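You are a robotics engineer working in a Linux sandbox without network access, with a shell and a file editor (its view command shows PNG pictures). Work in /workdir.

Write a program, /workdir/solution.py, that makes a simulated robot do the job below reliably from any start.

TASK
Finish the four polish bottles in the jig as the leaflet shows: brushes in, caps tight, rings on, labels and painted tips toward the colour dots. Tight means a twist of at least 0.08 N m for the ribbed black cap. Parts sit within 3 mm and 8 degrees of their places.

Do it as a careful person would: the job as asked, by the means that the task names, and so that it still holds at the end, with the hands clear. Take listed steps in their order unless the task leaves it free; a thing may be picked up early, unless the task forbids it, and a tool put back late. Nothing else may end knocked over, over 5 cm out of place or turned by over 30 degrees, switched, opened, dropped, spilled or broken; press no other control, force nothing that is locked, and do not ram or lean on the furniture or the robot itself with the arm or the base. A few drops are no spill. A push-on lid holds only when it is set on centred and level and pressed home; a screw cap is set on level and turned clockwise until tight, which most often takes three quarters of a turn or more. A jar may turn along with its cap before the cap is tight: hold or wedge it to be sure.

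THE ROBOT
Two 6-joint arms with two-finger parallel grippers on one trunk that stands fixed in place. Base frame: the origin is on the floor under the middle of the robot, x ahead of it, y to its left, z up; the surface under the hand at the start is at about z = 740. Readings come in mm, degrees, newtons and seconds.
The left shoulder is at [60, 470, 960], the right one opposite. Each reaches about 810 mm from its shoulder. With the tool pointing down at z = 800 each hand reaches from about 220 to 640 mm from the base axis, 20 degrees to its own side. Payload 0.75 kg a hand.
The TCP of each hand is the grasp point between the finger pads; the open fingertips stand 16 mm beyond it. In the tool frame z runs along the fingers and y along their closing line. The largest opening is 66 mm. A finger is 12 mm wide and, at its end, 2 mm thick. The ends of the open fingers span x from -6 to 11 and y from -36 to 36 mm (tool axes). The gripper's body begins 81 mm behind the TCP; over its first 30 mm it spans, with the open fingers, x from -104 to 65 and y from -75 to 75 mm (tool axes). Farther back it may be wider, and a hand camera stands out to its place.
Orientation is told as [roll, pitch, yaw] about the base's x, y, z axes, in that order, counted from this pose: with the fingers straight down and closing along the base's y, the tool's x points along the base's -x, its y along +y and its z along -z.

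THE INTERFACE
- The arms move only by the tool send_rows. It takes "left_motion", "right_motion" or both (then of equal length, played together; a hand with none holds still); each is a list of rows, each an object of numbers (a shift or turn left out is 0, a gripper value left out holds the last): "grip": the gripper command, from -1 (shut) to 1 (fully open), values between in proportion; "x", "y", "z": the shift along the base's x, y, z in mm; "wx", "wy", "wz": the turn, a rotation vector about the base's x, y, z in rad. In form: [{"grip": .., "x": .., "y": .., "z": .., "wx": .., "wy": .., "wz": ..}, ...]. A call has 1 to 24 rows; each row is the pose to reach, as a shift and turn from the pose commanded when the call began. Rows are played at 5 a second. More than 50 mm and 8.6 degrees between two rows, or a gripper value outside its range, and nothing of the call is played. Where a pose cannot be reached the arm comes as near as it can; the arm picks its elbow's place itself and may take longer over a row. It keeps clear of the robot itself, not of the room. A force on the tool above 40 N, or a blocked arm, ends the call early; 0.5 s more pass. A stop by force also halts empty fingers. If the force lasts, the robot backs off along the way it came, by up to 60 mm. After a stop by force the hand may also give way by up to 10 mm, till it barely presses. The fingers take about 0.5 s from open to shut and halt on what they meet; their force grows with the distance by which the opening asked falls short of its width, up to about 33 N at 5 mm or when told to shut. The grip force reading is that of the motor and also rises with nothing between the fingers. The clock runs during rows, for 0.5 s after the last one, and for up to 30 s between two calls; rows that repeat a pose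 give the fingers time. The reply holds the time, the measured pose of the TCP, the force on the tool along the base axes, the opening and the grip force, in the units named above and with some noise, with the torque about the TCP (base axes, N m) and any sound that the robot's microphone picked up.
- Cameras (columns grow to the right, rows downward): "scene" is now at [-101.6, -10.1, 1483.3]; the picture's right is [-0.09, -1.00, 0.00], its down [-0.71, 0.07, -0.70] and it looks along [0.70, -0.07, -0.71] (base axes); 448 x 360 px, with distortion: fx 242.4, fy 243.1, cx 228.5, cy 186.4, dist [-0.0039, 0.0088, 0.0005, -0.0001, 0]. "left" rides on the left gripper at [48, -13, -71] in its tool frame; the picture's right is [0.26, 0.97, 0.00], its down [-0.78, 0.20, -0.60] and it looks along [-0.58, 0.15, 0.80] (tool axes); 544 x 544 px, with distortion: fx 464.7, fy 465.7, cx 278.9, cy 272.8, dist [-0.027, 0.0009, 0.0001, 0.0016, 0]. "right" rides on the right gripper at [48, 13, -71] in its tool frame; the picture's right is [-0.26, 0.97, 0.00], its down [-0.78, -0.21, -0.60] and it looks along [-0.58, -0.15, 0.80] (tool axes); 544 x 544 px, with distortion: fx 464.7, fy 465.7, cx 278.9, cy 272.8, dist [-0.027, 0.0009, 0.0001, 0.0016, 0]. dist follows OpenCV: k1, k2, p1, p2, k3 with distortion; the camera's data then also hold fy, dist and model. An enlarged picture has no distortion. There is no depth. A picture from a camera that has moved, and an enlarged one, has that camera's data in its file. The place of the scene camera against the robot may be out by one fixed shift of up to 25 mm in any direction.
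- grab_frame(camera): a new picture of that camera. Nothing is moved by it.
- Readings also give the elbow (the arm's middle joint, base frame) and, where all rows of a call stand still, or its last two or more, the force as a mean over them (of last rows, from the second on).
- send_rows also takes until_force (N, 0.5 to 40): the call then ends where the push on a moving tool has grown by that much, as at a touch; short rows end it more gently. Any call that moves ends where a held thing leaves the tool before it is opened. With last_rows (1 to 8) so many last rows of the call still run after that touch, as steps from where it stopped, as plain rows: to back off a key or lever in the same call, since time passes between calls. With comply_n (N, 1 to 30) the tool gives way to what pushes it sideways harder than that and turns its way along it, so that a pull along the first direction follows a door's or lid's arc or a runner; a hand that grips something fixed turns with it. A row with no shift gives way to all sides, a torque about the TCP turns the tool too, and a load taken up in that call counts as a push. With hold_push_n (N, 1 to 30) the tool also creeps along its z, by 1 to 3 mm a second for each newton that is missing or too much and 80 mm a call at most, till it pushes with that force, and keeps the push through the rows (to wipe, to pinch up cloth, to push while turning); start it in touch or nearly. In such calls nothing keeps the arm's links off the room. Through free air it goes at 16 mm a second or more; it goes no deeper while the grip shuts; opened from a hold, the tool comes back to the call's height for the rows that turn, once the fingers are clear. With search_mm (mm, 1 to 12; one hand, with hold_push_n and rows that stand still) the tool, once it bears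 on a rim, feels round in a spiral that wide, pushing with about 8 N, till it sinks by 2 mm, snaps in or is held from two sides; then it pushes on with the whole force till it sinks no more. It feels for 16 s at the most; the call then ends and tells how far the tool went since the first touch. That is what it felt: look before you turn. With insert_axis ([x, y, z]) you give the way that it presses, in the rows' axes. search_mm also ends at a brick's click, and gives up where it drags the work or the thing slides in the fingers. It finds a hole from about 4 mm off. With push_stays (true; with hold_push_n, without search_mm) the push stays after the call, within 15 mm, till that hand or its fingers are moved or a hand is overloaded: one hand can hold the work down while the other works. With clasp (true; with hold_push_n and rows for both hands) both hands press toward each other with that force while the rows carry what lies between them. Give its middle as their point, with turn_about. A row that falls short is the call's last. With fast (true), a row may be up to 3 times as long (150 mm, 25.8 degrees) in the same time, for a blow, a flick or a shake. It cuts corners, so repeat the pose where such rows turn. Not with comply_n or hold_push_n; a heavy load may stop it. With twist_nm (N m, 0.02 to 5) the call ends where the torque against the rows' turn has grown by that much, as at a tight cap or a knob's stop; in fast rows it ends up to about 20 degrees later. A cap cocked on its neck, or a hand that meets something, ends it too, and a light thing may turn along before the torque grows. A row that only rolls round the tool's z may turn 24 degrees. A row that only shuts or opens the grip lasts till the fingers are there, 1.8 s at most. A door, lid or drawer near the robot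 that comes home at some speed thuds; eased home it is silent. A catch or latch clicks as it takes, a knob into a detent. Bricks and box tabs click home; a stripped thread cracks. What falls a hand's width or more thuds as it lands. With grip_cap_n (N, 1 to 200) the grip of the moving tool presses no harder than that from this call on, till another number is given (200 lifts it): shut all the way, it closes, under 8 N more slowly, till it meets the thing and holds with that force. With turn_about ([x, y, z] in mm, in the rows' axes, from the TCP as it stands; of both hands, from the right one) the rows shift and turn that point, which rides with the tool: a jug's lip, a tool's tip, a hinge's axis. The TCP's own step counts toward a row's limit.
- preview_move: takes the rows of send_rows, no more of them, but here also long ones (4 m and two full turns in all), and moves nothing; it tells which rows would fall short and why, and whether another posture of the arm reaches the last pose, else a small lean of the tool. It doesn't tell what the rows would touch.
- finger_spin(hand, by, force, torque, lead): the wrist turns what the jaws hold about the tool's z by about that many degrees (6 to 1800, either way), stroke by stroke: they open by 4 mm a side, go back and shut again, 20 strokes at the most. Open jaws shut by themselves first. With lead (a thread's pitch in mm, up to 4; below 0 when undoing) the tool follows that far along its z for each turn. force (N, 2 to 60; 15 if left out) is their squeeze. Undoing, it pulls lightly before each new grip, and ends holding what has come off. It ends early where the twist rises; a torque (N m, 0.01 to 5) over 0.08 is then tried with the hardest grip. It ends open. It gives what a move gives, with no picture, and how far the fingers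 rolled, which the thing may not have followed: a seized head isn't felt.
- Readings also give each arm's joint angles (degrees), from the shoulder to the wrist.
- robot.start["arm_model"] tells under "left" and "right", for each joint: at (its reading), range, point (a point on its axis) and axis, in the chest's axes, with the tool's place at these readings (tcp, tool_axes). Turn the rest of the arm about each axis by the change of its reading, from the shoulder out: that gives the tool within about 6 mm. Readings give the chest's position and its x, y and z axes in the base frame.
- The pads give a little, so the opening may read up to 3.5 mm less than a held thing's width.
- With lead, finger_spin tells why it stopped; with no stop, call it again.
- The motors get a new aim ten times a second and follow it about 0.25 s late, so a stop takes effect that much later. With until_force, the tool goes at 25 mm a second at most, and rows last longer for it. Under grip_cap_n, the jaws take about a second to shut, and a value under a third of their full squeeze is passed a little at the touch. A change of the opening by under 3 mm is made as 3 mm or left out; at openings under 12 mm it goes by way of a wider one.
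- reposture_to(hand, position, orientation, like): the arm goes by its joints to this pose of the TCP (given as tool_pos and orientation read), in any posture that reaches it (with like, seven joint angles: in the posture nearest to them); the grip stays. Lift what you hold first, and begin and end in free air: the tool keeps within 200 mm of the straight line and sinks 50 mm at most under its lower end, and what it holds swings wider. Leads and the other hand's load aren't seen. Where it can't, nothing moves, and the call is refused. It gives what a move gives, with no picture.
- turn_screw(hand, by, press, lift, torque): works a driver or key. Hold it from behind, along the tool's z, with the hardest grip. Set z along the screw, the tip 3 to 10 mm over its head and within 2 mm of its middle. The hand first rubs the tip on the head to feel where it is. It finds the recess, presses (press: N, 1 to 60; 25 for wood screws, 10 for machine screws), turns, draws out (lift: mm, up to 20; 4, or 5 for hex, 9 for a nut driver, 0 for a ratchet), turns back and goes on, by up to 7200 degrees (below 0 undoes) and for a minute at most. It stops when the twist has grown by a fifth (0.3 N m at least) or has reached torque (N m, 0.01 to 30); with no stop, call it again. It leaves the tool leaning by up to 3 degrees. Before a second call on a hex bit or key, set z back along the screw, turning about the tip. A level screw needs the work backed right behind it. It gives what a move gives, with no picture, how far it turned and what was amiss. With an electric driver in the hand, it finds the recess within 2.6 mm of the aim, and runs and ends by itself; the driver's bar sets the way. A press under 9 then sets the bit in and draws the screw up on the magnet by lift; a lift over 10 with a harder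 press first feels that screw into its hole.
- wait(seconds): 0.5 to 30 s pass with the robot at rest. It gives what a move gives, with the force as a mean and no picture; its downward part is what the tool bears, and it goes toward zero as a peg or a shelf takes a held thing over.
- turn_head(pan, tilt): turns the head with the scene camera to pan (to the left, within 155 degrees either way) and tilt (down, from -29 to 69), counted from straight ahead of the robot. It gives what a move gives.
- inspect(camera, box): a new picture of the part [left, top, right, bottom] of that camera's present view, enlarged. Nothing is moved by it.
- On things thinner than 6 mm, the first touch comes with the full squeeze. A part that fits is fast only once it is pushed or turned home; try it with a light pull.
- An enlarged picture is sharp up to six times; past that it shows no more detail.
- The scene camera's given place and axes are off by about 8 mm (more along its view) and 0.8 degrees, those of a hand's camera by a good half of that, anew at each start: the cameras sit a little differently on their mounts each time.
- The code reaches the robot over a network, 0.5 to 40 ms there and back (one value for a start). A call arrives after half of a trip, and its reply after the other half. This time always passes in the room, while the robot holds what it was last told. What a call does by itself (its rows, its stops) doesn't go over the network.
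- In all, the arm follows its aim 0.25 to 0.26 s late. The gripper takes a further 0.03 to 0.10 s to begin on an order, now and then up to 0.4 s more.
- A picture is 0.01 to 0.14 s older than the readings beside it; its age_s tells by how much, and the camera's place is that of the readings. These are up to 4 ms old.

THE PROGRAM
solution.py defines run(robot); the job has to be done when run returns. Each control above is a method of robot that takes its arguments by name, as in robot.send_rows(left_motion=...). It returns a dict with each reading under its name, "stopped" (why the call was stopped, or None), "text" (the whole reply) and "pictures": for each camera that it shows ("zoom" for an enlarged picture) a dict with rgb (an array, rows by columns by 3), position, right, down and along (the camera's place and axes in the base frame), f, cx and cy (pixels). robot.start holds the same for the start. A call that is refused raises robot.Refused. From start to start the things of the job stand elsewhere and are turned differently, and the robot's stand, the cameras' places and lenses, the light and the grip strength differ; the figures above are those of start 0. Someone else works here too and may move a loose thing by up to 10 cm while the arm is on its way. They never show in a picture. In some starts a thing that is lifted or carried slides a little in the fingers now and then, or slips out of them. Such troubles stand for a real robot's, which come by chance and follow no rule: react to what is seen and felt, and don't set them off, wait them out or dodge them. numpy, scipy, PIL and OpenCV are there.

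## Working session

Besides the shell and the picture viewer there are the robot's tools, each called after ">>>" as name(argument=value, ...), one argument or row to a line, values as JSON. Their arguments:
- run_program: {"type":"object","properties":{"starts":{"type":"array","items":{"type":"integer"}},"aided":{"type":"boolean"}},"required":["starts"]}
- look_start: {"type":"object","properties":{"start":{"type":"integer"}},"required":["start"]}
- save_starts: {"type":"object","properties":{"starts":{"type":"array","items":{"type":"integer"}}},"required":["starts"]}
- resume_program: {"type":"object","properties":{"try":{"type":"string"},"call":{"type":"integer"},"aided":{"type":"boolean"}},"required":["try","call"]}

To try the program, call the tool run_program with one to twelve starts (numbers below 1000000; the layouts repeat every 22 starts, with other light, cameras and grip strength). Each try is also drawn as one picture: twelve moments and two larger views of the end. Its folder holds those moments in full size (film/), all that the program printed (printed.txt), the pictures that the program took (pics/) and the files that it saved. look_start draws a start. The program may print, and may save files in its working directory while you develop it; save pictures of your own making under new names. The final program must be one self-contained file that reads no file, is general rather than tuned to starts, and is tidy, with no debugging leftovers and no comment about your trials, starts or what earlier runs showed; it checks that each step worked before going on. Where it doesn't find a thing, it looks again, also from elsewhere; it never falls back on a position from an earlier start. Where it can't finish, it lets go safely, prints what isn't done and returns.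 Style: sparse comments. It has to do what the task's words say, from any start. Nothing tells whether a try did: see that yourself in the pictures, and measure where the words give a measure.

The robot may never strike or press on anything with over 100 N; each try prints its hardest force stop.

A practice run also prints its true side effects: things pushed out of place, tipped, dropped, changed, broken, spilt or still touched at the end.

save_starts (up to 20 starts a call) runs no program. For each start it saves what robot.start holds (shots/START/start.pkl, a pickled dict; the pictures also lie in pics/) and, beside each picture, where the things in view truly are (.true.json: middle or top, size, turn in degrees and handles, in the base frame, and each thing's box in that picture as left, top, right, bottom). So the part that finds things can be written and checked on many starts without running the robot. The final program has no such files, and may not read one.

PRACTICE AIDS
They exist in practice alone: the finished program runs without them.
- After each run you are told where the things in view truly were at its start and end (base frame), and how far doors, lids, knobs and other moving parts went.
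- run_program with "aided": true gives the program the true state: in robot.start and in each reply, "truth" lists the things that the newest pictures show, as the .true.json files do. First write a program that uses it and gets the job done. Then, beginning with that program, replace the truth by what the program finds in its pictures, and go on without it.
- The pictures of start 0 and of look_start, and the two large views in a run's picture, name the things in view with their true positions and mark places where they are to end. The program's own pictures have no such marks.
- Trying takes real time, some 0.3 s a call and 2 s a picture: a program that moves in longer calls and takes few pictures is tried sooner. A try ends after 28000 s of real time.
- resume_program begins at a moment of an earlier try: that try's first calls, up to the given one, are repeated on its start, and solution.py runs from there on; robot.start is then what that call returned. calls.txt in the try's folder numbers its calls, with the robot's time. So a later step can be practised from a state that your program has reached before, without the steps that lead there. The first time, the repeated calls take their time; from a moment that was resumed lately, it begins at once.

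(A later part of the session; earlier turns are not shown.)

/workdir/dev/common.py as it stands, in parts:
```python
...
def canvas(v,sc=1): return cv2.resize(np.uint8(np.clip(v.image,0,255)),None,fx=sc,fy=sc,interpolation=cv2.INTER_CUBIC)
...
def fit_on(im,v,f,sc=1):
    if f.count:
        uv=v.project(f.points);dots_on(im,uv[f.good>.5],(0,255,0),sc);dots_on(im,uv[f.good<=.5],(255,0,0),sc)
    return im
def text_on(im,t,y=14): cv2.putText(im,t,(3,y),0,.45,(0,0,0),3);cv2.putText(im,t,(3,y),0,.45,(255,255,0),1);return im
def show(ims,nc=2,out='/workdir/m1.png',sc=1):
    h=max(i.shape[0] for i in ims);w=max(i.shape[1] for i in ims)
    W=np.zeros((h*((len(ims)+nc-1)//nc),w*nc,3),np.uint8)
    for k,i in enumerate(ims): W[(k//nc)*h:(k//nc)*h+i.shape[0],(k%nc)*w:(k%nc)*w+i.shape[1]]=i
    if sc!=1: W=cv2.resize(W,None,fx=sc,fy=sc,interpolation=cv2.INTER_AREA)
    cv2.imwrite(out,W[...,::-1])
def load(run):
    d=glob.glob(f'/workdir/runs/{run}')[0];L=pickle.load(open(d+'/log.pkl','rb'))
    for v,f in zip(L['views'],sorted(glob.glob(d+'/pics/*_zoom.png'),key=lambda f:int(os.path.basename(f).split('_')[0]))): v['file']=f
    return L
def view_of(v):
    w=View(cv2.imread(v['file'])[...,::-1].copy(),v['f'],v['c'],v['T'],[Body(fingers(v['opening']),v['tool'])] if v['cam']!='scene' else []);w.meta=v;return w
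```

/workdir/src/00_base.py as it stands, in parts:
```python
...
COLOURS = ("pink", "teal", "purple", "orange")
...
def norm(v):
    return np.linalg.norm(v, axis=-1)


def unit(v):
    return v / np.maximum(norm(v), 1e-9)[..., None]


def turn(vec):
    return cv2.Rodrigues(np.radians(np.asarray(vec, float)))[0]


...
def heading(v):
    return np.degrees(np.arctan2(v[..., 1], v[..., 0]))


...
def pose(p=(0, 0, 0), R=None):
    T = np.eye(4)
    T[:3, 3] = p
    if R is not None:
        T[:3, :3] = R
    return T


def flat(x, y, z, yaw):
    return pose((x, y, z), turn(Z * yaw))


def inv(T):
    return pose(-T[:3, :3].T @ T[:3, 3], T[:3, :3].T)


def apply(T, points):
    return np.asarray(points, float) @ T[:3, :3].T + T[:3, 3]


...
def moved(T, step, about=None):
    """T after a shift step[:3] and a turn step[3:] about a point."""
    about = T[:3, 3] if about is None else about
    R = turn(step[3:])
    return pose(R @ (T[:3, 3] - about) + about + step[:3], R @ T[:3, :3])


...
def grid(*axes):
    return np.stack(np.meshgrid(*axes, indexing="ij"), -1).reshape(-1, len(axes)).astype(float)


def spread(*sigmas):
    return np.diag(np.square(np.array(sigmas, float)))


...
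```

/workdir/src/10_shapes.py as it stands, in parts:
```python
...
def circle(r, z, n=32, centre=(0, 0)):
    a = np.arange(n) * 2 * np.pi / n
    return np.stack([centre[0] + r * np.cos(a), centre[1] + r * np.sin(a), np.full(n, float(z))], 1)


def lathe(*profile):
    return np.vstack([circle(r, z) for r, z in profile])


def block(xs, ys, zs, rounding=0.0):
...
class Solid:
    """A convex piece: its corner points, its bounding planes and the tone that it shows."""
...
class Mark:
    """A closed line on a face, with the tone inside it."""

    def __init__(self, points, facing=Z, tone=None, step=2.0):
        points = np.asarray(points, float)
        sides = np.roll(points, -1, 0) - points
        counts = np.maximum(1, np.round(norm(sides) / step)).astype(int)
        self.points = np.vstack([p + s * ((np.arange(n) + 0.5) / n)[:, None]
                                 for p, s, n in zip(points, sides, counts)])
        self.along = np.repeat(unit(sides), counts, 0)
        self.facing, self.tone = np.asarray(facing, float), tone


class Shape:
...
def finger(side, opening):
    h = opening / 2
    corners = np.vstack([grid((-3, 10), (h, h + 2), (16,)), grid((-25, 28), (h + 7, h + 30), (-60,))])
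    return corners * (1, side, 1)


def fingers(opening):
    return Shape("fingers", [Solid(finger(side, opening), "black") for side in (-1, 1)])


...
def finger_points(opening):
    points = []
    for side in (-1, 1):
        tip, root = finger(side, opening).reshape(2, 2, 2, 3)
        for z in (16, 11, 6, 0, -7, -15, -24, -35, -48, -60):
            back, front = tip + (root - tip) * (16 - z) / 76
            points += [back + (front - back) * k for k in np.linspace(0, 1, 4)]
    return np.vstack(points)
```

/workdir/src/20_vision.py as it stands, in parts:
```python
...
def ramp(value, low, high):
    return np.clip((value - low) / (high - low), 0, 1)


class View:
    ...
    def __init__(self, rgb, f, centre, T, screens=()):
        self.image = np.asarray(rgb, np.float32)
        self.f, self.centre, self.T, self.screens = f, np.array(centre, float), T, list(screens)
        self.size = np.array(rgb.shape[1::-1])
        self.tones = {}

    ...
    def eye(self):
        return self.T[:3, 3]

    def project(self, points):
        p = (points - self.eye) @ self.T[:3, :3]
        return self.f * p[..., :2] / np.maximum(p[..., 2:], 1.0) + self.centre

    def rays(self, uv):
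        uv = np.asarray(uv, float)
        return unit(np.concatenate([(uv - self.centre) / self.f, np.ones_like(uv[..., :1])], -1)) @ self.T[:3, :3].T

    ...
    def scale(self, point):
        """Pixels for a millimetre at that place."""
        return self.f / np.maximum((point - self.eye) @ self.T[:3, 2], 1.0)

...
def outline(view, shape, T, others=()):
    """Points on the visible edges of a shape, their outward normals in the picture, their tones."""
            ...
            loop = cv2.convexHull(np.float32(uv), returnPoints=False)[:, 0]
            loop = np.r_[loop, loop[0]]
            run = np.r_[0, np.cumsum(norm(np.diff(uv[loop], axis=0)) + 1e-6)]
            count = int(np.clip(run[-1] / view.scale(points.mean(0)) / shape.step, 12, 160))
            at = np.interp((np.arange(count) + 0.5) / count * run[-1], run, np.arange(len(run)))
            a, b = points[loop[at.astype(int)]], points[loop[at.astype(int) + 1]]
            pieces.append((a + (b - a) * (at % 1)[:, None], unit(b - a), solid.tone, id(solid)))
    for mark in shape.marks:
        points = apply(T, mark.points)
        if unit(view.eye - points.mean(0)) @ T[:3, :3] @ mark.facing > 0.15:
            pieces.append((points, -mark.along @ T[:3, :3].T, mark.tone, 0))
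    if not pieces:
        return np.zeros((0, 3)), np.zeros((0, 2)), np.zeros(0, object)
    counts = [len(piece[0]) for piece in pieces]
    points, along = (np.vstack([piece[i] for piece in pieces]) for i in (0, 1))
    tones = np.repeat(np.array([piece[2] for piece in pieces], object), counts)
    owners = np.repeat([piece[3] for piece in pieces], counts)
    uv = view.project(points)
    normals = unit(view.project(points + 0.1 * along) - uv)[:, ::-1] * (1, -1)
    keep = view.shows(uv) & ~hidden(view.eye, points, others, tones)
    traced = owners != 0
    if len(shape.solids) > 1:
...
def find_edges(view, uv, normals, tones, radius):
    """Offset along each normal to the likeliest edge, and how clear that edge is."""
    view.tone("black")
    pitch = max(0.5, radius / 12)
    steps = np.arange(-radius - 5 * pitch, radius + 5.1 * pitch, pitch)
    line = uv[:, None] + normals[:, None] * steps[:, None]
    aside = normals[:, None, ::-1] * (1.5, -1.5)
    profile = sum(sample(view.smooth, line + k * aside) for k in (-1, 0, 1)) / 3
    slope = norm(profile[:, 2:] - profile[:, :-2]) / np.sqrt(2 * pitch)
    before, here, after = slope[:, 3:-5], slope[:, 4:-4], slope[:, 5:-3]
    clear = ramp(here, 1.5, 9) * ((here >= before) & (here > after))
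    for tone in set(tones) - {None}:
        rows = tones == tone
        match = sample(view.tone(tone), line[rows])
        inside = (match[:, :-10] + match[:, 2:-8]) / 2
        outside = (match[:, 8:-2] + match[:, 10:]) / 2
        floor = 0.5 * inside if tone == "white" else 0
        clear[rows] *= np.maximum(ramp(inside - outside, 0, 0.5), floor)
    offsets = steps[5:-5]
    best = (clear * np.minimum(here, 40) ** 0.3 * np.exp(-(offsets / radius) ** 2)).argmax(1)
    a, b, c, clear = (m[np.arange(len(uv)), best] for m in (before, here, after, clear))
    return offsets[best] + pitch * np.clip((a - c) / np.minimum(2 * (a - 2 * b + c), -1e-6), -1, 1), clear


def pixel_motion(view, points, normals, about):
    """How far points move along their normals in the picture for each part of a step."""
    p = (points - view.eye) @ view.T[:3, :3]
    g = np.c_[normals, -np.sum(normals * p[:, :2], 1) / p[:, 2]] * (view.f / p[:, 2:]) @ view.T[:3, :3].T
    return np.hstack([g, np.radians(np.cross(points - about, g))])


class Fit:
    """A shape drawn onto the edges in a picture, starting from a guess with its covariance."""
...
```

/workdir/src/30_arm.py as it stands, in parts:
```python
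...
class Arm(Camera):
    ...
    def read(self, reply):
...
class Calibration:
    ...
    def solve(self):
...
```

>>> run_program(
  starts=[4,13,20,6],
  aided=true,
)

```text
start 4: the program ran to its end; ended at 218 s after 113 calls; force stops 0; side effects: none; picture: runs/010_start4/film.png
truly, at the start (base frame, mm): capping jig middle [544.0, -64.0, 752.0], turned -171.0 degrees; square pink bottle middle [485.0, 290.0, 772.0], turned -171.0 degrees; pink swatch ring middle [487.0, 231.0, 753.0], turned -11.0 degrees; square teal bottle middle [577.0, 419.0, 754.0], turned -106.0 degrees; bottle brush middle [543.0, -209.0, 778.0], turned -90.0 degrees; teal swatch ring middle [593.0, 310.0, 753.0], turned 27.0 degrees; square purple bottle middle [529.0, 308.0, 772.0], turned -92.0 degrees; bottle brush middle [609.0, -209.0, 778.0], turned -90.0 degrees; purple swatch ring middle [476.0, 348.0, 753.0], turned -90.0 degrees; square orange bottle middle [624.0, 220.0, 768.0], turned 142.0 degrees; bottle brush middle [675.0, -209.0, 778.0], turned -90.0 degrees; orange swatch ring middle [690.0, 277.0, 753.0], turned -25.0 degrees; ribbed black cap middle [495.0, -252.0, 758.0], turned 85.0 degrees; ribbed black cap middle [398.0, -272.0, 750.0], turned -23.0 degrees; ribbed black cap middle [555.0, -324.0, 755.0], turned -59.0 degrees; ribbed black cap middle [675.0, -281.0, 766.0], turned -90.0 degrees
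truly, at the end (base frame, mm): capping jig middle [544.0, -64.0, 752.0], turned -171.0 degrees; square pink bottle middle [485.0, 290.0, 772.0], turned -171.0 degrees; pink swatch ring middle [487.0, 231.0, 753.0], turned -11.0 degrees; square teal bottle middle [577.0, 419.0, 754.0], turned -106.0 degrees; teal swatch ring middle [593.0, 310.0, 753.0], turned 27.0 degrees; square purple bottle middle [529.0, 308.0, 772.0], turned -92.0 degrees; bottle brush middle [609.0, -209.0, 778.0], turned -90.0 degrees; purple swatch ring middle [476.0, 348.0, 753.0], turned -90.0 degrees; square orange bottle middle [624.0, 220.0, 768.0], turned 142.0 degrees; orange swatch ring middle [690.0, 277.0, 753.0], turned -25.0 degrees; ribbed black cap middle [495.0, -252.0, 758.0], turned 85.0 degrees; ribbed black cap middle [398.0, -272.0, 750.0], turned -23.0 degrees; ribbed black cap middle [555.0, -324.0, 755.0], turned -59.0 degrees; ribbed black cap middle [675.0, -281.0, 766.0], turned -90.0 degrees; brush board middle [576.0, -245.0, 765.0], turned -90.0 degrees; green lacquer bottle middle [576.0, -490.0, 774.0], turned -90.0 degrees
jig [array([ 538.35,  -65.68, -170.63])] calls 113 sim 217.7 real 86.6874725818634 cpu 5.925346977

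start 13: the program ran to its end; ended at 197 s after 116 calls; force stops 0; side effects: none; picture: runs/010_start13/film.png
truly, at the start (base frame, mm): capping jig middle [524.0, 127.0, 752.0], turned -9.0 degrees; square pink bottle middle [584.0, 202.0, 754.0], turned 125.0 degrees; pink swatch ring middle [542.0, 348.0, 753.0], turned -90.0 degrees; square teal bottle middle [538.0, 288.0, 772.0], turned 167.0 degrees; bottle brush middle [543.0, -209.0, 778.0], turned -90.0 degrees; teal swatch ring middle [717.0, 377.0, 751.0], turned 170.0 degrees; square purple bottle middle [682.0, 202.0, 754.0], turned -84.0 degrees; bottle brush middle [609.0, -209.0, 778.0], turned -90.0 degrees; purple swatch ring middle [645.0, 363.0, 753.0], turned -40.0 degrees; square orange bottle middle [499.0, 219.0, 768.0], turned 140.0 degrees; bottle brush middle [675.0, -209.0, 778.0], turned -90.0 degrees; orange swatch ring middle [569.0, 396.0, 750.0], turned -89.0 degrees; ribbed black cap middle [477.0, -79.0, 750.0], turned 69.0 degrees; ribbed black cap middle [523.0, -243.0, 758.0], turned 173.0 degrees; ribbed black cap middle [509.0, -295.0, 758.0], turned 45.0 degrees; ribbed black cap middle [675.0, -281.0, 766.0], turned -90.0 degrees
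truly, at the end (base frame, mm): capping jig middle [524.0, 127.0, 752.0], turned -9.0 degrees; square pink bottle middle [584.0, 202.0, 754.0], turned 125.0 degrees; pink swatch ring middle [542.0, 348.0, 753.0], turned -90.0 degrees; square teal bottle middle [538.0, 288.0, 772.0], turned 167.0 degrees; teal swatch ring middle [717.0, 377.0, 751.0], turned 170.0 degrees; square purple bottle middle [682.0, 202.0, 754.0], turned -84.0 degrees; bottle brush middle [609.0, -209.0, 778.0], turned -90.0 degrees; purple swatch ring middle [645.0, 363.0, 753.0], turned -40.0 degrees; square orange bottle middle [499.0, 219.0, 768.0], turned 140.0 degrees; orange swatch ring middle [569.0, 396.0, 750.0], turned -89.0 degrees; ribbed black cap middle [477.0, -79.0, 750.0], turned 69.0 degrees; ribbed black cap middle [523.0, -243.0, 758.0], turned 173.0 degrees; ribbed black cap middle [509.0, -295.0, 758.0], turned 45.0 degrees; ribbed black cap middle [675.0, -281.0, 766.0], turned -90.0 degrees; brush board middle [576.0, -245.0, 765.0], turned -90.0 degrees; bottle board middle [576.0, 310.0, 744.0], turned -90.0 degrees
jig [array([525.78, 126.95,  -8.52])] calls 116 sim 197.3 real 79.79324293136597 cpu 3.981469519

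start 20: the program ran to its end; ended at 200 s after 111 calls; force stops 0; side effects: none; picture: runs/010_start20/film.png
truly, at the start (base frame, mm): capping jig middle [544.0, 99.0, 752.0], turned -39.0 degrees; square pink bottle middle [669.0, 300.0, 772.0], turned -144.0 degrees; pink swatch ring middle [539.0, 378.0, 753.0], turned -101.0 degrees; square teal bottle middle [477.0, 272.0, 772.0], turned -90.0 degrees; teal swatch ring middle [656.0, 371.0, 753.0], turned 4.0 degrees; square purple bottle middle [731.0, 253.0, 765.0], turned 91.0 degrees; bottle brush middle [609.0, -209.0, 778.0], turned -90.0 degrees; purple swatch ring middle [478.0, 327.0, 753.0], turned 175.0 degrees; square orange bottle middle [543.0, 272.0, 772.0], turned -90.0 degrees; bottle brush middle [675.0, -209.0, 778.0], turned -90.0 degrees; orange swatch ring middle [608.0, 374.0, 753.0], turned -6.0 degrees; ribbed black cap middle [453.0, -243.0, 758.0], turned 22.0 degrees; ribbed black cap middle [561.0, -366.0, 750.0], turned 142.0 degrees; ribbed black cap middle [483.0, -179.0, 758.0], turned -67.0 degrees; ribbed black cap middle [526.0, -262.0, 758.0], turned 148.0 degrees; bottle board middle [576.0, 310.0, 744.0], turned -90.0 degrees
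truly, at the end (base frame, mm): capping jig middle [544.0, 99.0, 752.0], turned -39.0 degrees; square pink bottle middle [669.0, 300.0, 772.0], turned -144.0 degrees; bottle brush middle [477.0, -209.0, 778.0], turned -90.0 degrees; pink swatch ring middle [539.0, 378.0, 753.0], turned -101.0 degrees; square teal bottle middle [477.0, 272.0, 772.0], turned -90.0 degrees; bottle brush middle [543.0, -209.0, 778.0], turned -90.0 degrees; teal swatch ring middle [656.0, 371.0, 753.0], turned 4.0 degrees; square purple bottle middle [731.0, 253.0, 765.0], turned 91.0 degrees; bottle brush middle [609.0, -209.0, 778.0], turned -90.0 degrees; purple swatch ring middle [478.0, 327.0, 753.0], turned 175.0 degrees; square orange bottle middle [543.0, 272.0, 772.0], turned -90.0 degrees; orange swatch ring middle [608.0, 374.0, 753.0], turned -6.0 degrees; ribbed black cap middle [453.0, -243.0, 758.0], turned 22.0 degrees; ribbed black cap middle [561.0, -366.0, 750.0], turned 142.0 degrees; ribbed black cap middle [483.0, -179.0, 758.0], turned -67.0 degrees; ribbed black cap middle [526.0, -262.0, 758.0], turned 148.0 degrees
jig [array([546.83,  98.1 , -39.37])] calls 111 sim 199.8 real 79.59598636627197 cpu 5.403939112

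start 6: the program ran to its end; ended at 225 s after 115 calls; force stops 0; side effects: none; picture: runs/010_start6/film.png
truly, at the start (base frame, mm): capping jig middle [566.0, -39.0, 752.0], turned -6.0 degrees; square pink bottle middle [645.0, 267.0, 772.0], turned 3.0 degrees; bottle brush middle [477.0, -209.0, 778.0], turned -90.0 degrees; pink swatch ring middle [542.0, 348.0, 753.0], turned -90.0 degrees; square teal bottle middle [466.0, 195.0, 754.0], turned -99.0 degrees; bottle brush middle [543.0, -209.0, 778.0], turned -90.0 degrees; teal swatch ring middle [635.0, 395.0, 749.0], turned 108.0 degrees; square purple bottle middle [705.0, 300.0, 772.0], turned 171.0 degrees; bottle brush middle [609.0, -209.0, 778.0], turned -90.0 degrees; purple swatch ring middle [476.0, 348.0, 753.0], turned -90.0 degrees; square orange bottle middle [707.0, 354.0, 772.0], turned 112.0 degrees; bottle brush middle [675.0, -209.0, 778.0], turned -90.0 degrees; orange swatch ring middle [554.0, 290.0, 753.0], turned 142.0 degrees; ribbed black cap middle [532.0, -367.0, 750.0], turned 108.0 degrees; ribbed black cap middle [531.0, -170.0, 757.0], turned 84.0 degrees; ribbed black cap middle [448.0, -244.0, 758.0], turned -89.0 degrees
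truly, at the end (base frame, mm): capping jig middle [566.0, -39.0, 752.0], turned -6.0 degrees; square pink bottle middle [645.0, 267.0, 772.0], turned 3.0 degrees; bottle brush middle [477.0, -209.0, 778.0], turned -90.0 degrees; pink swatch ring middle [542.0, 348.0, 753.0], turned -90.0 degrees; square teal bottle middle [466.0, 195.0, 754.0], turned -99.0 degrees; bottle brush middle [543.0, -209.0, 778.0], turned -90.0 degrees; teal swatch ring middle [635.0, 395.0, 749.0], turned 108.0 degrees; square purple bottle middle [705.0, 300.0, 772.0], turned 171.0 degrees; purple swatch ring middle [476.0, 348.0, 753.0], turned -90.0 degrees; square orange bottle middle [707.0, 354.0, 772.0], turned 112.0 degrees; orange swatch ring middle [554.0, 290.0, 753.0], turned 142.0 degrees; ribbed black cap middle [532.0, -367.0, 750.0], turned 108.0 degrees; ribbed black cap middle [531.0, -170.0, 757.0], turned 84.0 degrees; ribbed black cap middle [448.0, -244.0, 758.0], turned -89.0 degrees; ribbed black cap middle [530.0, -278.0, 758.0], turned 157.0 degrees; brush board middle [576.0, -245.0, 765.0], turned -90.0 degrees
jig [array([563.76, -39.64,  -6.04])] calls 115 sim 224.6 real 86.0307993888855 cpu 5.521692059
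```

```bash
cd /workdir; grep -hE "left \[|right \[" runs/010*/log.txt | cut -c1-230; grep -h "fit jig" runs/010_start4/log.txt; cat > dev/b1.py <<'E'
exec(open('/workdir/dev/common.py').read())
from scipy.optimize import least_squares
data=[];groups=[]
for run in ['010_start4','010_start13','010_start20','010_start6']:
    L=load(run)
    for cam in ('left','right'):
        g=len(groups);groups.append((run,cam))
        for v in L['views']:
            if v['tag']=='fingers' and v['cam']==cam and v['opening']>20:
                w=view_of(v);pts,nn,tones=outline(w,fingers(v['opening']),v['tool'])
                uv=w.project(pts);off,cl=find_edges(w,uv,nn,tones,14)
                uv=uv+nn*off[:,None];off,cl=find_edges(w,uv,nn,tones,2);uv=(uv+nn*off[:,None])[cl>.8]
                data.append((g,v,w,uv,inv(v['tool'])@v['T']))
def fing(p,side,op):
    h=op/2
    c=np.vstack([grid((p[0],p[1]),(h+p[8],),(16,)),grid((p[0],p[1]),(h+p[2],),(16,)),grid((p[3],p[4]),(h+p[5],),(-60,)),grid((p[7],p[9]),(h+p[6],),(-60,))])
    return c*(1,side,1)
p0=np.array([-3,10,2,-25,28,7,30,-25,0,28.])
def res(x,full=False):
    p=x[:10];out=[]
    for g,v,w,uv,M in data:
        w.T=moved(M,x[10+6*g:16+6*g]);d=[]
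        for side in (-1,1):
            q=w.project(fing(p,side,v['opening']));q=q[cv2.convexHull(np.float32(q),returnPoints=False)[:,0]]
            n=unit(np.roll(q,-1,0)-q)[:,::-1]*(1,-1);d.append((uv@n.T-(q*n).sum(1)).max(1))
        out.append(np.minimum(*d)/3)
    if full: return out
    return np.r_[np.concatenate(out),(x[10:].reshape(-1,6)/[.4,.4,.7,.15,.15,.5]).ravel()*.3,(p-p0)/30]
r=least_squares(res,np.r_[p0,np.zeros(6*len(groups))],loss='soft_l1',f_scale=.3,max_nfev=40)
print(r.x[:10]);print(r.x[10:].reshape(-1,6));R=res(r.x,True);print([round(float(np.median(np.abs(a))*3),2) for a in R],[round(float(np.mean(np.abs(a)*3>1)),2) for a in R])
E
python3 dev/b1.py
```

```text
[78 127s] left [ 0.83  0.1  -0.25 -2.69  0.81  0.79  3.58  2.29  0.51 -3.78  1.68  9.6  -0.07  0.44  0.01] [0.08 0.11 0.1  0.05 0.06 0.5  0.53 0.63 0.76 0.21 0.43 0.34 0.07 0.06 0.49]
[100 169s] right [ 0.02  0.19 -0.4   0.23 -2.13  4.02 -6.2  -1.8   0.39  1.24  0.36  0.8  -0.26  0.32  0.11] [0.1  0.25 0.23 0.06 0.08 0.5  0.99 0.83 1.71 0.3  0.47 0.58 0.08 0.06 0.49]
[79 137s] left [ 1.24 -0.17 -0.03 -4.23  0.08 -0.32  3.    3.28  0.56  1.63  2.49 -6.74  0.05 -0.13 -0.05] [0.08 0.14 0.14 0.05 0.07 0.5  0.61 0.67 0.92 0.24 0.48 0.38 0.07 0.06 0.49]
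[92 163s] right [ 0.67 -0.02 -0.75 -0.49 -1.01  2.21  0.38 -4.33 -2.81  2.61 -2.61  1.08 -0.09 -0.33  0.1 ] [0.08 0.24 0.24 0.06 0.07 0.5  0.94 0.79 1.63 0.25 0.5  0.55 0.08 0.06 0.49]
[81 142s] left [-0.01 -0.61  0.33 -0.04  1.85 -0.7   1.51 -0.76 -2.45  2.46  0.31 -1.3   0.03 -0.06 -0.03] [0.09 0.23 0.22 0.06 0.08 0.5  0.95 0.9  1.57 0.27 0.48 0.58 0.06 0.06 0.49]
[96 180s] right [ 1.37  0.53 -0.26 -4.24  1.88  0.24  1.65  0.46  1.81  5.09 -1.39  0.5   0.28  0.06  0.04] [0.08 0.16 0.14 0.05 0.08 0.5  0.75 0.64 1.04 0.23 0.51 0.42 0.07 0.07 0.49]
[82 151s] left [-0.56  0.38 -0.37  0.99  0.53  2.9   1.17 -0.12  1.19 -0.01  1.99 -1.02  0.05 -0.03  0.05] [0.09 0.19 0.17 0.06 0.07 0.5  0.91 0.75 1.3  0.28 0.47 0.51 0.07 0.07 0.49]
[100 195s] right [ 0.51 -0.25  0.25 -2.09  1.18  2.86  1.29  1.36 -1.9   4.62  3.44 -2.48 -0.06  0.42  0.05] [0.08 0.18 0.17 0.05 0.07 0.5  0.75 0.79 1.23 0.26 0.49 0.48 0.06 0.06 0.49]
[4 5s] fit jig scene 0.94 370 [-17.3    1.02  17.47   0.46   0.42  -0.12]
[20 22s] fit jig left 0.91 336 [ -2.72 -11.8    1.34  -0.88  -1.43  -0.43]
[23 30s] fit jig left 0.94 359 [-3.05  2.89 -3.25  0.53 -0.18 -0.39]
[25 33s] fit jig left 0.96 302 [-0.39 -1.92  1.43 -0.12  0.27 -0.12]
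[28 39s] fit jig left 0.93 285 [ 0.68  0.52 -0.36 -0.12 -0.14 -0.06]
[30 44s] fit jig left 0.90 316 [ 0.95 -0.23  0.73 -0.29 -0.04 -0.13]
[33 51s] fit jig left 0.94 321 [ 0.12 -0.52  0.4   0.13  0.01  0.07]
[35 54s] fit jig left 0.89 356 [-0.36 -0.42 -0.03  0.26  0.18 -0.07]
[37 58s] fit jig left 0.93 327 [ 0.13  0.67  0.02  0.01 -0.35  0.04]
[39 60s] fit jig left 0.92 327 [ 0.28  0.71  0.59  0.07 -0.21  0.04]
[41 62s] fit jig left 0.91 310 [ 0.23  0.24  0.41  0.11 -0.1  -0.02]
[56 82s] fit jig right 0.86 326 [ 5.39 11.4  16.8   5.04  0.4  -2.89]
[59 89s] fit jig right 0.90 352 [-1.04 -7.87 -0.36 -0.46 -0.16 -0.19]
[63 104s] fit jig right 0.83 304 [-2.36 -2.27 -1.71  0.24 -0.28 -0.23]
[66 111s] fit jig right 0.93 345 [ 1.45  2.35  1.96  0.32  0.11 -0.05]
[69 118s] fit jig right 0.92 353 [-0.27  0.94  0.34 -0.1   0.03  0.02]
[71 119s] fit jig right 0.92 353 [-0.33  0.32 -0.3  -0.05  0.03  0.03]
[73 122s] fit jig right 0.91 350 [0.14 0.42 0.13 0.2  0.04 0.06]
[76 132s] fit jig right 0.80 329 [-0.46 -0.28  0.3   0.4   0.21  0.19]
[79 138s] fit jig right 0.91 326 [1.28 1.28 0.23 0.28 0.   0.2 ]
[81 142s] fit jig right 0.97 291 [ 4.56  5.08  2.05 -0.02 -0.01  0.26]
[ -1.63   8.38   1.76 -28.57  28.     7.54  35.35 -25.     0.    23.6 ]
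[[ 0.02  0.42 -0.68 -0.06  0.05  0.06]
 [-0.11  0.14 -0.12 -0.01 -0.05  0.05]
 [ 0.1   0.16  0.12 -0.   -0.05  0.17]
 [ 0.54  0.01 -0.54  0.09 -0.01 -0.19]
 [ 0.09  0.16 -0.21 -0.08 -0.   -0.05]
 [-0.2   0.38 -0.01  0.26  0.14  0.25]
 [-0.23 -0.59  0.77 -0.14 -0.09 -0.13]
 [-0.02  0.31 -0.64  0.16  0.01  0.08]]
[0.23, 0.12, 0.28, 0.22, 0.16, 0.16, 0.11, 0.11, 0.09, 0.1, 0.08, 0.1, 0.11, 0.11, 0.13, 0.07, 0.11, 0.13, 0.22, 0.11, 0.16, 0.15, 0.08, 0.11] [0.11, 0.0, 0.21, 0.01, 0.0, 0.21, 0.0, 0.01, 0.0, 0.0, 0.0, 0.0, 0.02, 0.05, 0.02, 0.0, 0.03, 0.01, 0.0, 0.0, 0.01, 0.0, 0.01, 0.06]
```

```bash
cd /workdir; python3 - <<'E'
exec(open('/workdir/dev/common.py').read())
ims=[]
for run in ['010_start4','010_start13','010_start20','010_start6','009_start3','009_start15']:
    L=load(run)
    for v in L['views']:
        if v['tag'][0]=='part' and 'ring' in v['tag'][1]['name']:
            w=view_of(v);c=w.project(np.array(v['tag'][1]['centre'])).astype(int).clip(180,544-180)
            ims.append(text_on(canvas(w)[c[1]-180:c[1]+180,c[0]-180:c[0]+180].copy(),f"{run} {v['tag'][1]['tilt']}"))
show(ims[:20],5,sc=.85)
E
```

```text
(no output)
```

View /workdir/m1.png

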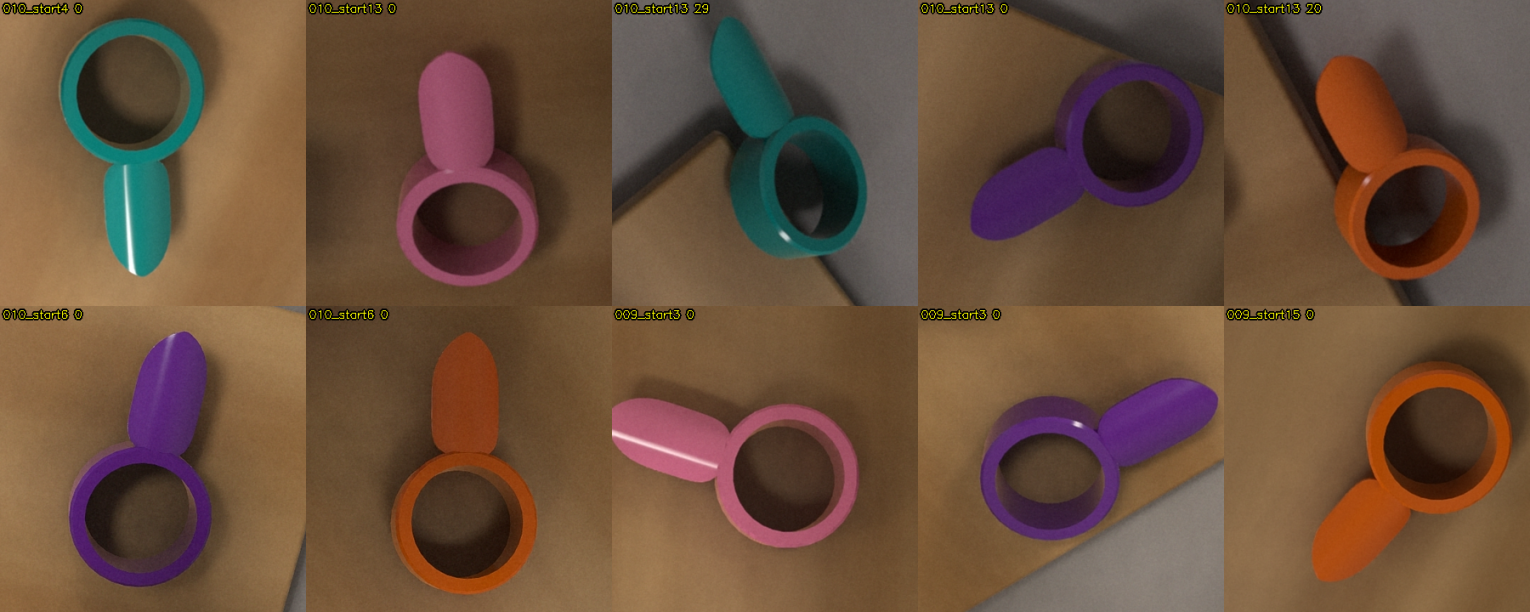

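```bash
cd /workdir; python3 - <<'E'
s=open('src/10_shapes.py').read()
s=s.replace('''    """A closed line on a face, with the tone inside it."""

    def __init__(self, points, facing=Z, tone=None, step=2.0):''','''    """A closed line on a face, with the tone to its left; a bore's rim shows only through its window."""

    def __init__(self, points, facing=Z, tone=None, step=2.0, window=None):''')
s=s.replace("self.facing, self.tone = np.asarray(facing, float), tone","self.facing, self.tone, self.window = np.asarray(facing, float), tone, window")
s=s.replace("""    corners = np.vstack([grid((-3, 10), (h, h + 2), (16,)), grid((-25, 28), (h + 7, h + 30), (-60,))])
""","""    corners = np.vstack([grid((-1.6, 8.4), (h, h + 1.8), (16,)), grid((-28.6, 28), (h + 7.5,), (-60,)),
                         grid((-25, 23.6), (h + 35.3,), (-60,))])
""").replace("tip, root = finger(side, opening).reshape(2, 2, 2, 3)","tip, root = finger(side, opening).reshape(2, 2, 2, 3)\n        root = root.swapaxes(0, 1)")
open('src/10_shapes.py','w').write(s)
s=open('src/20_vision.py').read()
s=s.replace("""        points = apply(T, mark.points)
        if unit(view.eye - points.mean(0)) @ T[:3, :3] @ mark.facing > 0.15:
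            pieces.append((points, -mark.along @ T[:3, :3].T, mark.tone, 0))
""","""        rays = unit(apply(inv(T), view.eye) - mark.points)
        rise = rays @ mark.facing
        keep = rise > 0.15
        if mark.window:
            radius, level = mark.window
            keep = norm((mark.points * rays[:, 2:] + rays * (level - mark.points[:, 2:]))[:, :2]) < radius * abs(rise)
        along = -mark.along * np.sign(rise)[:, None] @ T[:3, :3].T
        pieces.append((apply(T, mark.points[keep]), along[keep], mark.tone, 0))
""").replace("""    if not pieces:
        return np.zeros((0, 3)), np.zeros((0, 2)), np.zeros(0, object)
""","")
open('src/20_vision.py','w').write(s)
E
cat > dev/b2.py <<'E'
exec(open('/workdir/dev/common.py').read())
def bottle_p(p,c):
    w,top,r,nr,bore,z0=p
    return Shape('bottle',[Solid(block((-14,14),(-14,14),(-24,top),r),c),Solid(lathe((nr,z0),(nr,24)),'white')],[Mark(circle(bore,24,16))])
def ring_p(p,c):
    ri,h,zr,zs,w,y1,y2,w0=p
    nail=[(s*x,y,zr-(zr-zs)*(x/w)**2) for s in (-1,1) for x,y in ((w0,-14),(w*.92,-16.5),(w,-20),(w*.97,y1),(w*.75,y1-3),(w*.4,y2+1.4),(.6,y2))]+[(0,-14,zr)]
    return Shape('ring',[Solid(lathe((14,-5),(14,h-5)),c),Solid(nail,c)],[Mark(circle(ri,a)[::-1],tone=c,window=(ri,b)) for a,b in ((-5,h-5),(h-5,-5))])
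def cap_p(p,c):
    r0,r1,z1,r2=p
    return Shape('cap',[Solid(lathe((r0,-18),(r1,z1),(r2,18)),'black')])
def brush_p(p,c):
    rh,rt,rf,z0,z1=p
    return Shape('brush',[Solid(lathe((rh,z1),(rh,25),(rt,26)),'white'),Solid(lathe((rf,z0),(rf,z1)),'white')])
MAKE=dict(bottle=(bottle_p,[14,11,2.5,6.5,4.3,12]),ring=(ring_p,[11,10,5,3,6.5,-28,-36,4]),cap=(cap_p,[10,10,15,9]),brush=(brush_p,[4.2,3.6,6,12,13.5]))
items={k:[] for k in MAKE}
for run in ['010_start4','010_start13','010_start20','010_start6','009_start3','009_start15']:
    L=load(run);off=L['jig'][:3,3]-np.array(L['truth']['capping jig'][0]['centre'])-[0,0,13]
    for v in L['views']:
        if v['tag'][0]=='part':
            t=v['tag'][1];n=t['name'];kind='ring' if 'ring' in n else 'bottle' if 'square' in n else 'cap' if 'cap' in n else 'brush'
            c=next((c for c in COLOURS if c in n),None);w=view_of(v);sh=MAKE[kind][0](MAKE[kind][1],c);best=None
            for az in (range(0,360,30) if t['tilt'] else [0]):
              for spin in ([0] if kind!='bottle' or not t['tilt'] else (0,30,60)):
                R=turn(Z*az)@turn(Y*t['tilt'])@turn(Z*(spin-az+t['yaw']*(kind=='ring' or not t['tilt'])+az*(kind=='bottle' and t['tilt']>0)))
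                T=pose(np.array(t['centre'])+off,R)
                if kind=='ring': T=T@pose((0,11,0))
                f=Fit(w,sh,T,spread(4,4,3,*([12]*3 if t['tilt'] else [1,1,3])),reach=6)
                if best is None or f.score>best.score: best=f
            items[kind].append((w,c,best,t,off))
for kind,(make,p) in MAKE.items():
    p=np.array(p,float);its=[i for i in items[kind] if i[2].score>.6]
    print(kind,len(items[kind]),[round(i[2].score,2) for i in items[kind]])
    for rep in range(3):
        H=np.eye(len(p))*.5;g=np.zeros(len(p));fs=[]
        for w,c,f,t,off in its:
            cov=spread(5,5,5,*([12]*3 if t['tilt'] not in (0,) else [.3,.3,3]));T=f.T
            if t['tilt']==0: T=flat(*T[:3,3],heading(T[:3,0]))
            f=Fit(w,make(p,c),T,cov,reach=1,start=f.T);fs.append(f)
            pts,nn,tones=outline(w,make(p,c),f.T,w.screens);uv=w.project(pts);o,cl=find_edges(w,uv,nn,tones,4)
            D=[]
            for k in range(len(p)):
                p2,n2,_=outline(w,make(p+np.eye(len(p))[k]*.1,c),f.T);u2=w.project(p2)
                j=(norm(uv[:,None]-u2[None])+20*(1-nn@n2.T)).argmin(1);D.append(np.clip(((u2[j]-uv)*unit(nn+n2[j])).sum(1)/.1,-12,12))
            J=np.c_[np.array(D).T,pixel_motion(w,pts,nn,f.T[:3,3])];W=cl/(1+(o/.8)**2)/4
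            A=(J.T*W)@J;A[len(p):,len(p):]+=np.linalg.inv(cov);b=(J.T*W)@o;n=len(p);K=A[:n,n:]@np.linalg.inv(A[n:,n:])
            H+=A[:n,:n]-K@A[n:,:n];g+=b[:n]-K@b[n:]
        p+=np.linalg.solve(H,g);print('  ',p,np.mean([f.score for f in fs]))
    print('  dz',np.array([f.T[2,3]-i[3]['centre'][2] for f,i in zip(fs,its) if i[3]['tilt'] in (0,90)]))
    ims=[]
    for f,i in list(zip(fs,its))[:4]:
        c=i[0].project(f.T[:3,3]).astype(int).clip(190,544-190);ims.append(fit_on(canvas(i[0]),i[0],f)[c[1]-190:c[1]+190,c[0]-190:c[0]+190])
    items[kind]=ims
show(sum(items.values(),[]),4)
E
time python3 dev/b2.py
```

```text
bottle 19 [np.float64(0.51), np.float64(0.48), np.float64(0.55), np.float64(0.49), np.float64(0.5), np.float64(0.54), np.float64(0.43), np.float64(0.53), np.float64(0.54), np.float64(0.54), np.float64(0.49), np.float64(0.53), np.float64(0.61), np.float64(0.51), np.float64(0.57), np.float64(0.55), np.float64(0.56), np.float64(0.77), np.float64(0.6)]
   [14.   11.56  2.91  6.25  4.22 12.41] 0.6512423042253964
   [14.   11.7   2.98  6.21  4.2  12.61] 0.8427152778724786
   [14.   11.84  3.05  6.2   4.19 12.67] 0.8498533559358347
  dz [ 0.65 -1.18  0.84]
ring 10 [np.float64(0.67), np.float64(0.58), np.float64(0.64), np.float64(0.52), np.float64(0.55), np.float64(0.62), np.float64(0.65), np.float64(0.6), np.float64(0.52), np.float64(0.63)]
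   [ 10.92  10.03   5.05   3.09   6.69 -28.4  -36.28   4.64] 0.6283617237076438
   [ 10.91  10.07   5.15   2.84   6.73 -28.83 -36.47   5.34] 0.7053922011176588
   [ 10.91  10.08   5.35   2.69   6.75 -29.08 -36.51   5.5 ] 0.7538026844825656
  dz [0.81 1.8  1.46 0.13 0.88]
cap 14 [np.float64(0.74), np.float64(0.22), np.float64(0.78), np.float64(0.3), np.float64(0.71), np.float64(0.6), np.float64(0.65), np.float64(0.68), np.float64(0.69), np.float64(0.78), np.float64(0.73), np.float64(0.52), np.float64(0.54), np.float64(0.55)]
   [ 9.93  9.98 15.2   9.04] 0.7088887340572549
   [ 9.88  9.96 15.32  9.05] 0.7104730460182027
   [ 9.85  9.94 15.38  9.02] 0.7056659554936693
  dz [-4.53 -2.8  -2.21  0.68  0.54 -4.59 -8.62 -0.92 -3.11]
brush 24 [np.float64(0.99), np.float64(0.79), np.float64(0.78), np.float64(0.67), np.float64(0.71), np.float64(0.6), np.float64(0.79), np.float64(0.78), np.float64(0.59), np.float64(0.62), np.float64(0.63), np.float64(0.55), np.float64(0.6), np.float64(0.59), np.float64(0.84), np.float64(0.83), np.float64(0.58), np.float64(0.74), np.float64(0.72), np.float64(0.79), np.float64(0.95), np.float64(0.39), np.float64(0.74), np.float64(0.5)]
   [ 4.41  3.62  5.99 12.37 13.91] 0.7547032236332168
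   [ 4.49  3.68  5.99 12.64 14.06] 0.8883600574909561
   [ 4.51  3.73  5.98 12.7  14.13] 0.9118640490407465
  dz [ 0.1   0.   -0.66 -0.88  0.53  0.71  0.15 -2.33  1.76  1.77 -0.74 -3.29 -0.4   0.36 -0.08 -1.44 -1.27]
real	0m5.434s
user	0m5.015s
sys	0m0.416s
```

View /workdir/m1.png

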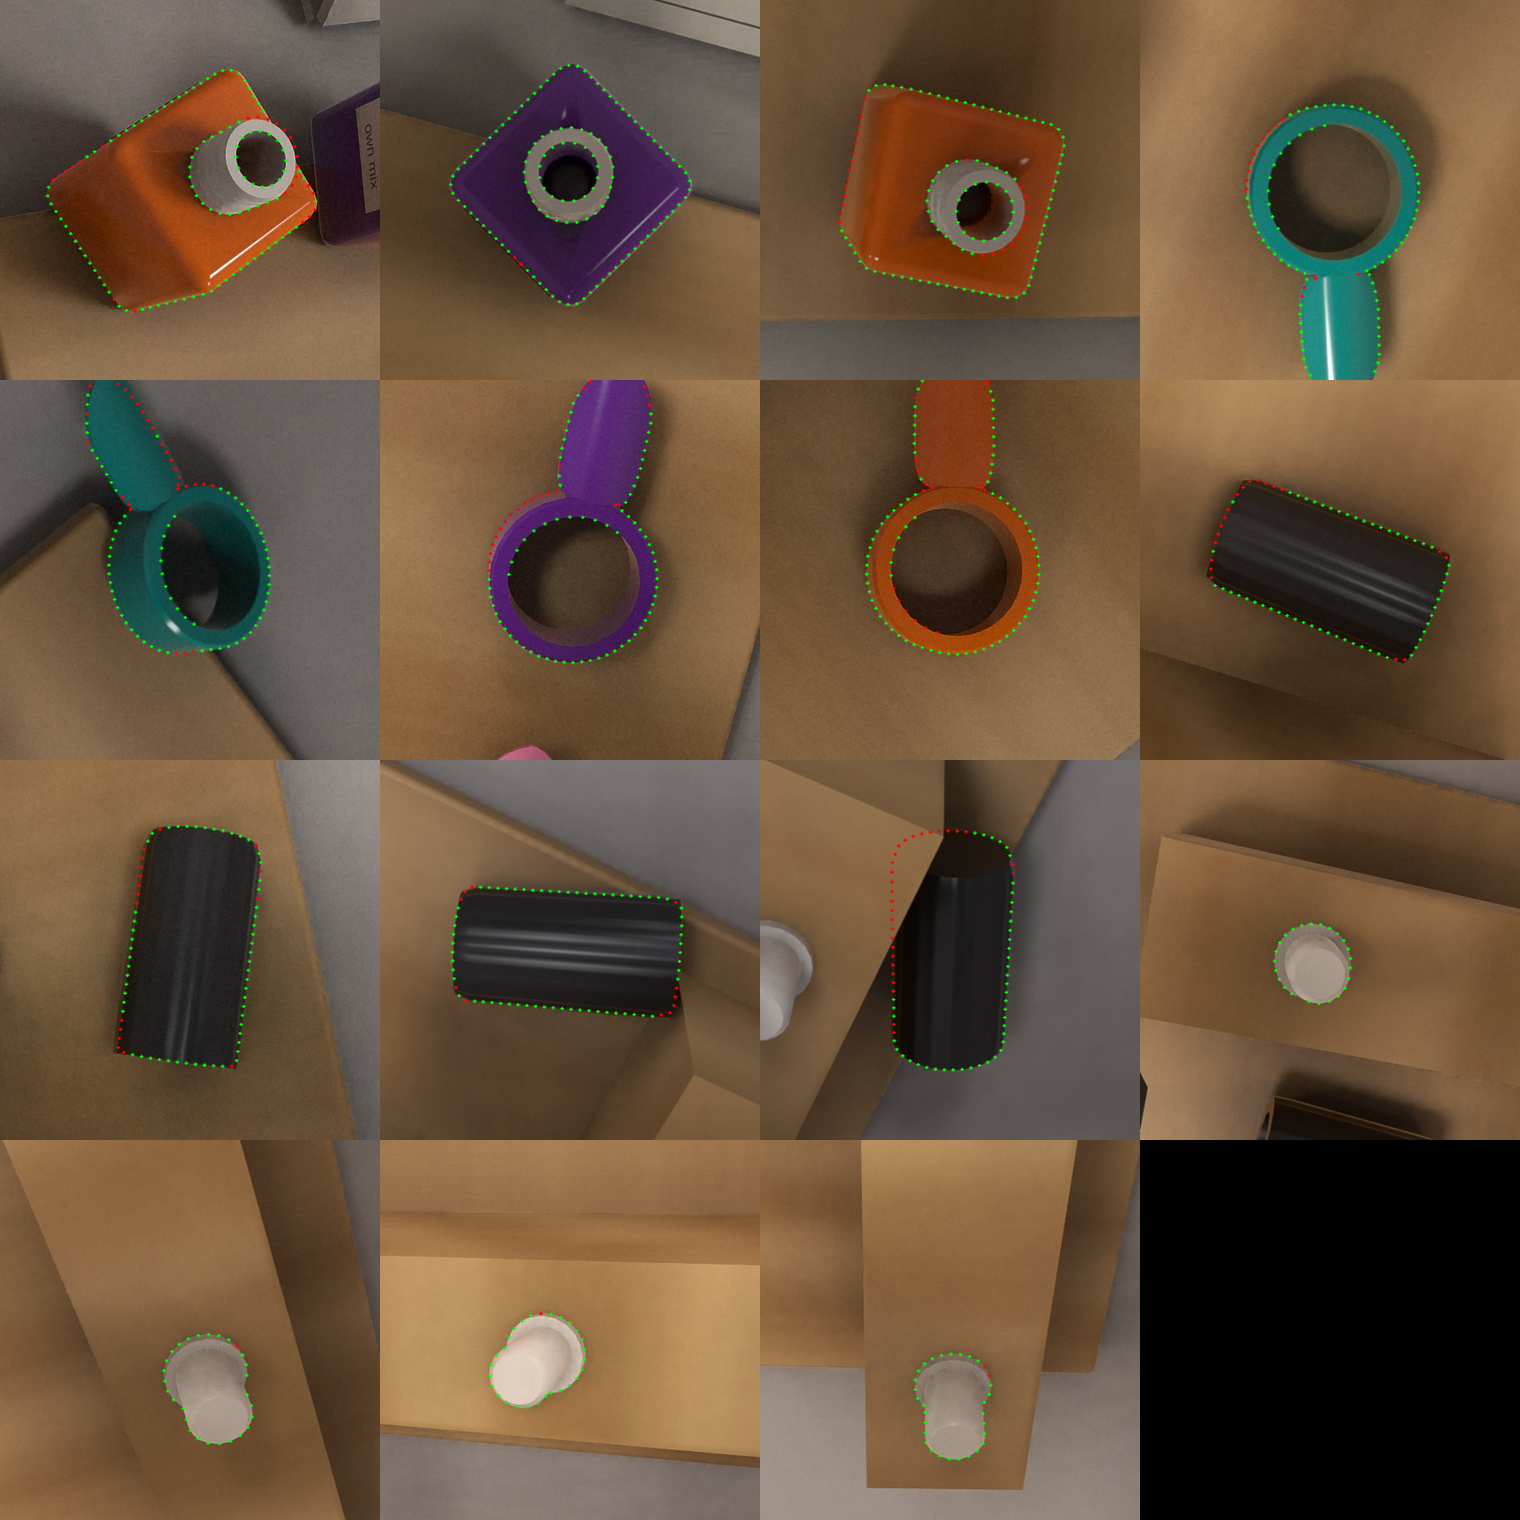

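```bash
cd /workdir; python3 - <<'E'
s=open('src/20_vision.py').read()
s=s.replace("""        self.image = np.asarray(rgb, np.float32)
""","""        self.image = np.float32(rgb) * np.float32(160 / max(np.percentile(rgb[::4, ::4].max(2), 85), 60))
""")
s=s.replace("clear = ramp(here, 1.5, 9)","clear = ramp(here, 1.2, 6)")
s=s.replace("mark.tone, 0))","mark.tone, id(shape.solids[0]) if mark.window else 0))")
open('src/20_vision.py','w').write(s)
E
sed -i "s/print(kind,len(items\[kind\]),.*/print(kind,len(items[kind]),np.array([i[2].score for i in items[kind]]))/; s/for rep in range(3)/for rep in range(5)/; s/\[14,11,2.5,6.5,4.3,12\]/[14,12,3,6.2,4.2,12.7]/; s/\[11,10,5,3,6.5,-28,-36,4\]/[10.9,10,5.4,2.7,6.75,-29,-36.5,5.5]/; s/\[4.2,3.6,6,12,13.5\]/[4.5,3.7,6,12.7,14.1]/; s/    print('  ',p,np.mean/    if rep>2: print('  ',p,np.mean/; s/;print('  ',p,np.mean(\[f.score for f in fs\]))/\n    print('  ',p,np.mean([f.score for f in fs]))/" dev/b2.py; python3 dev/b2.py; python3 - <<'E'
exec(open('/workdir/dev/common.py').read())
ims=[]
for run in ['010_start4','010_start13']:
    L=load(run)
    for v in L['views']:
        if v['tag']=='survey' and v['cam']=='right' and len(ims)<2: ims.append(canvas(view_of(v)))
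L=load('010_start4')
for v in L['views']:
        if v['tag']=='scene': ims.append(canvas(view_of(v),1.2));print(view_of(v).scale(np.array([570,300,760])))
show(ims,2)
E
```

```text
bottle 19 [0.71 0.54 0.77 0.65 0.6  0.69 0.65 0.64 0.59 0.76 0.6  0.6  0.81 0.7  0.63 0.68 0.6  0.95 0.82]
   [14.   12.08  3.06  6.17  4.2  12.5 ] 0.7177132863347867
  dz [ 0.04  1.09 -0.2   2.54  0.05  0.69 -1.94 -1.19 -1.85 -1.46  0.54]
ring 10 [0.68 0.68 0.67 0.61 0.63 0.68 0.75 0.69 0.6  0.72]
   [ 10.92  10.14   5.08   1.73   6.8  -29.65 -36.69   5.47] 0.7030568485946671
  dz [ 0.58  0.53  0.82  1.46  1.29 -0.11  0.76]
cap 14 [0.8  0.23 0.77 0.26 0.76 0.66 0.64 0.74 0.61 0.79 0.7  0.57 0.54 0.61]
   [ 9.88  9.78 15.47  8.87] 0.7051194299572892
  dz [-2.68 -1.16 -2.23  1.    0.85 -2.63 -0.59 -0.15 -1.96 -2.61]
brush 24 [1.   0.93 0.94 0.92 0.94 0.9  0.91 0.86 0.91 0.89 0.85 0.9  0.77 0.85 0.94 0.92 0.83 0.92 0.99 0.93 0.98 0.55 0.87 0.83]
   [ 4.52  3.74  5.98 12.66 14.16] 0.9059681884499028
  dz [ 0.07 -0.13 -0.8  -1.06  0.36  0.55  0.01 -0.14  0.62  1.52  1.66  2.25 -0.93 -0.24 -0.86 -3.43 -0.04 -0.5   0.2  -0.15 -1.91 -1.39 -1.36]
1.1925440130013978
1.1465034057926593
```

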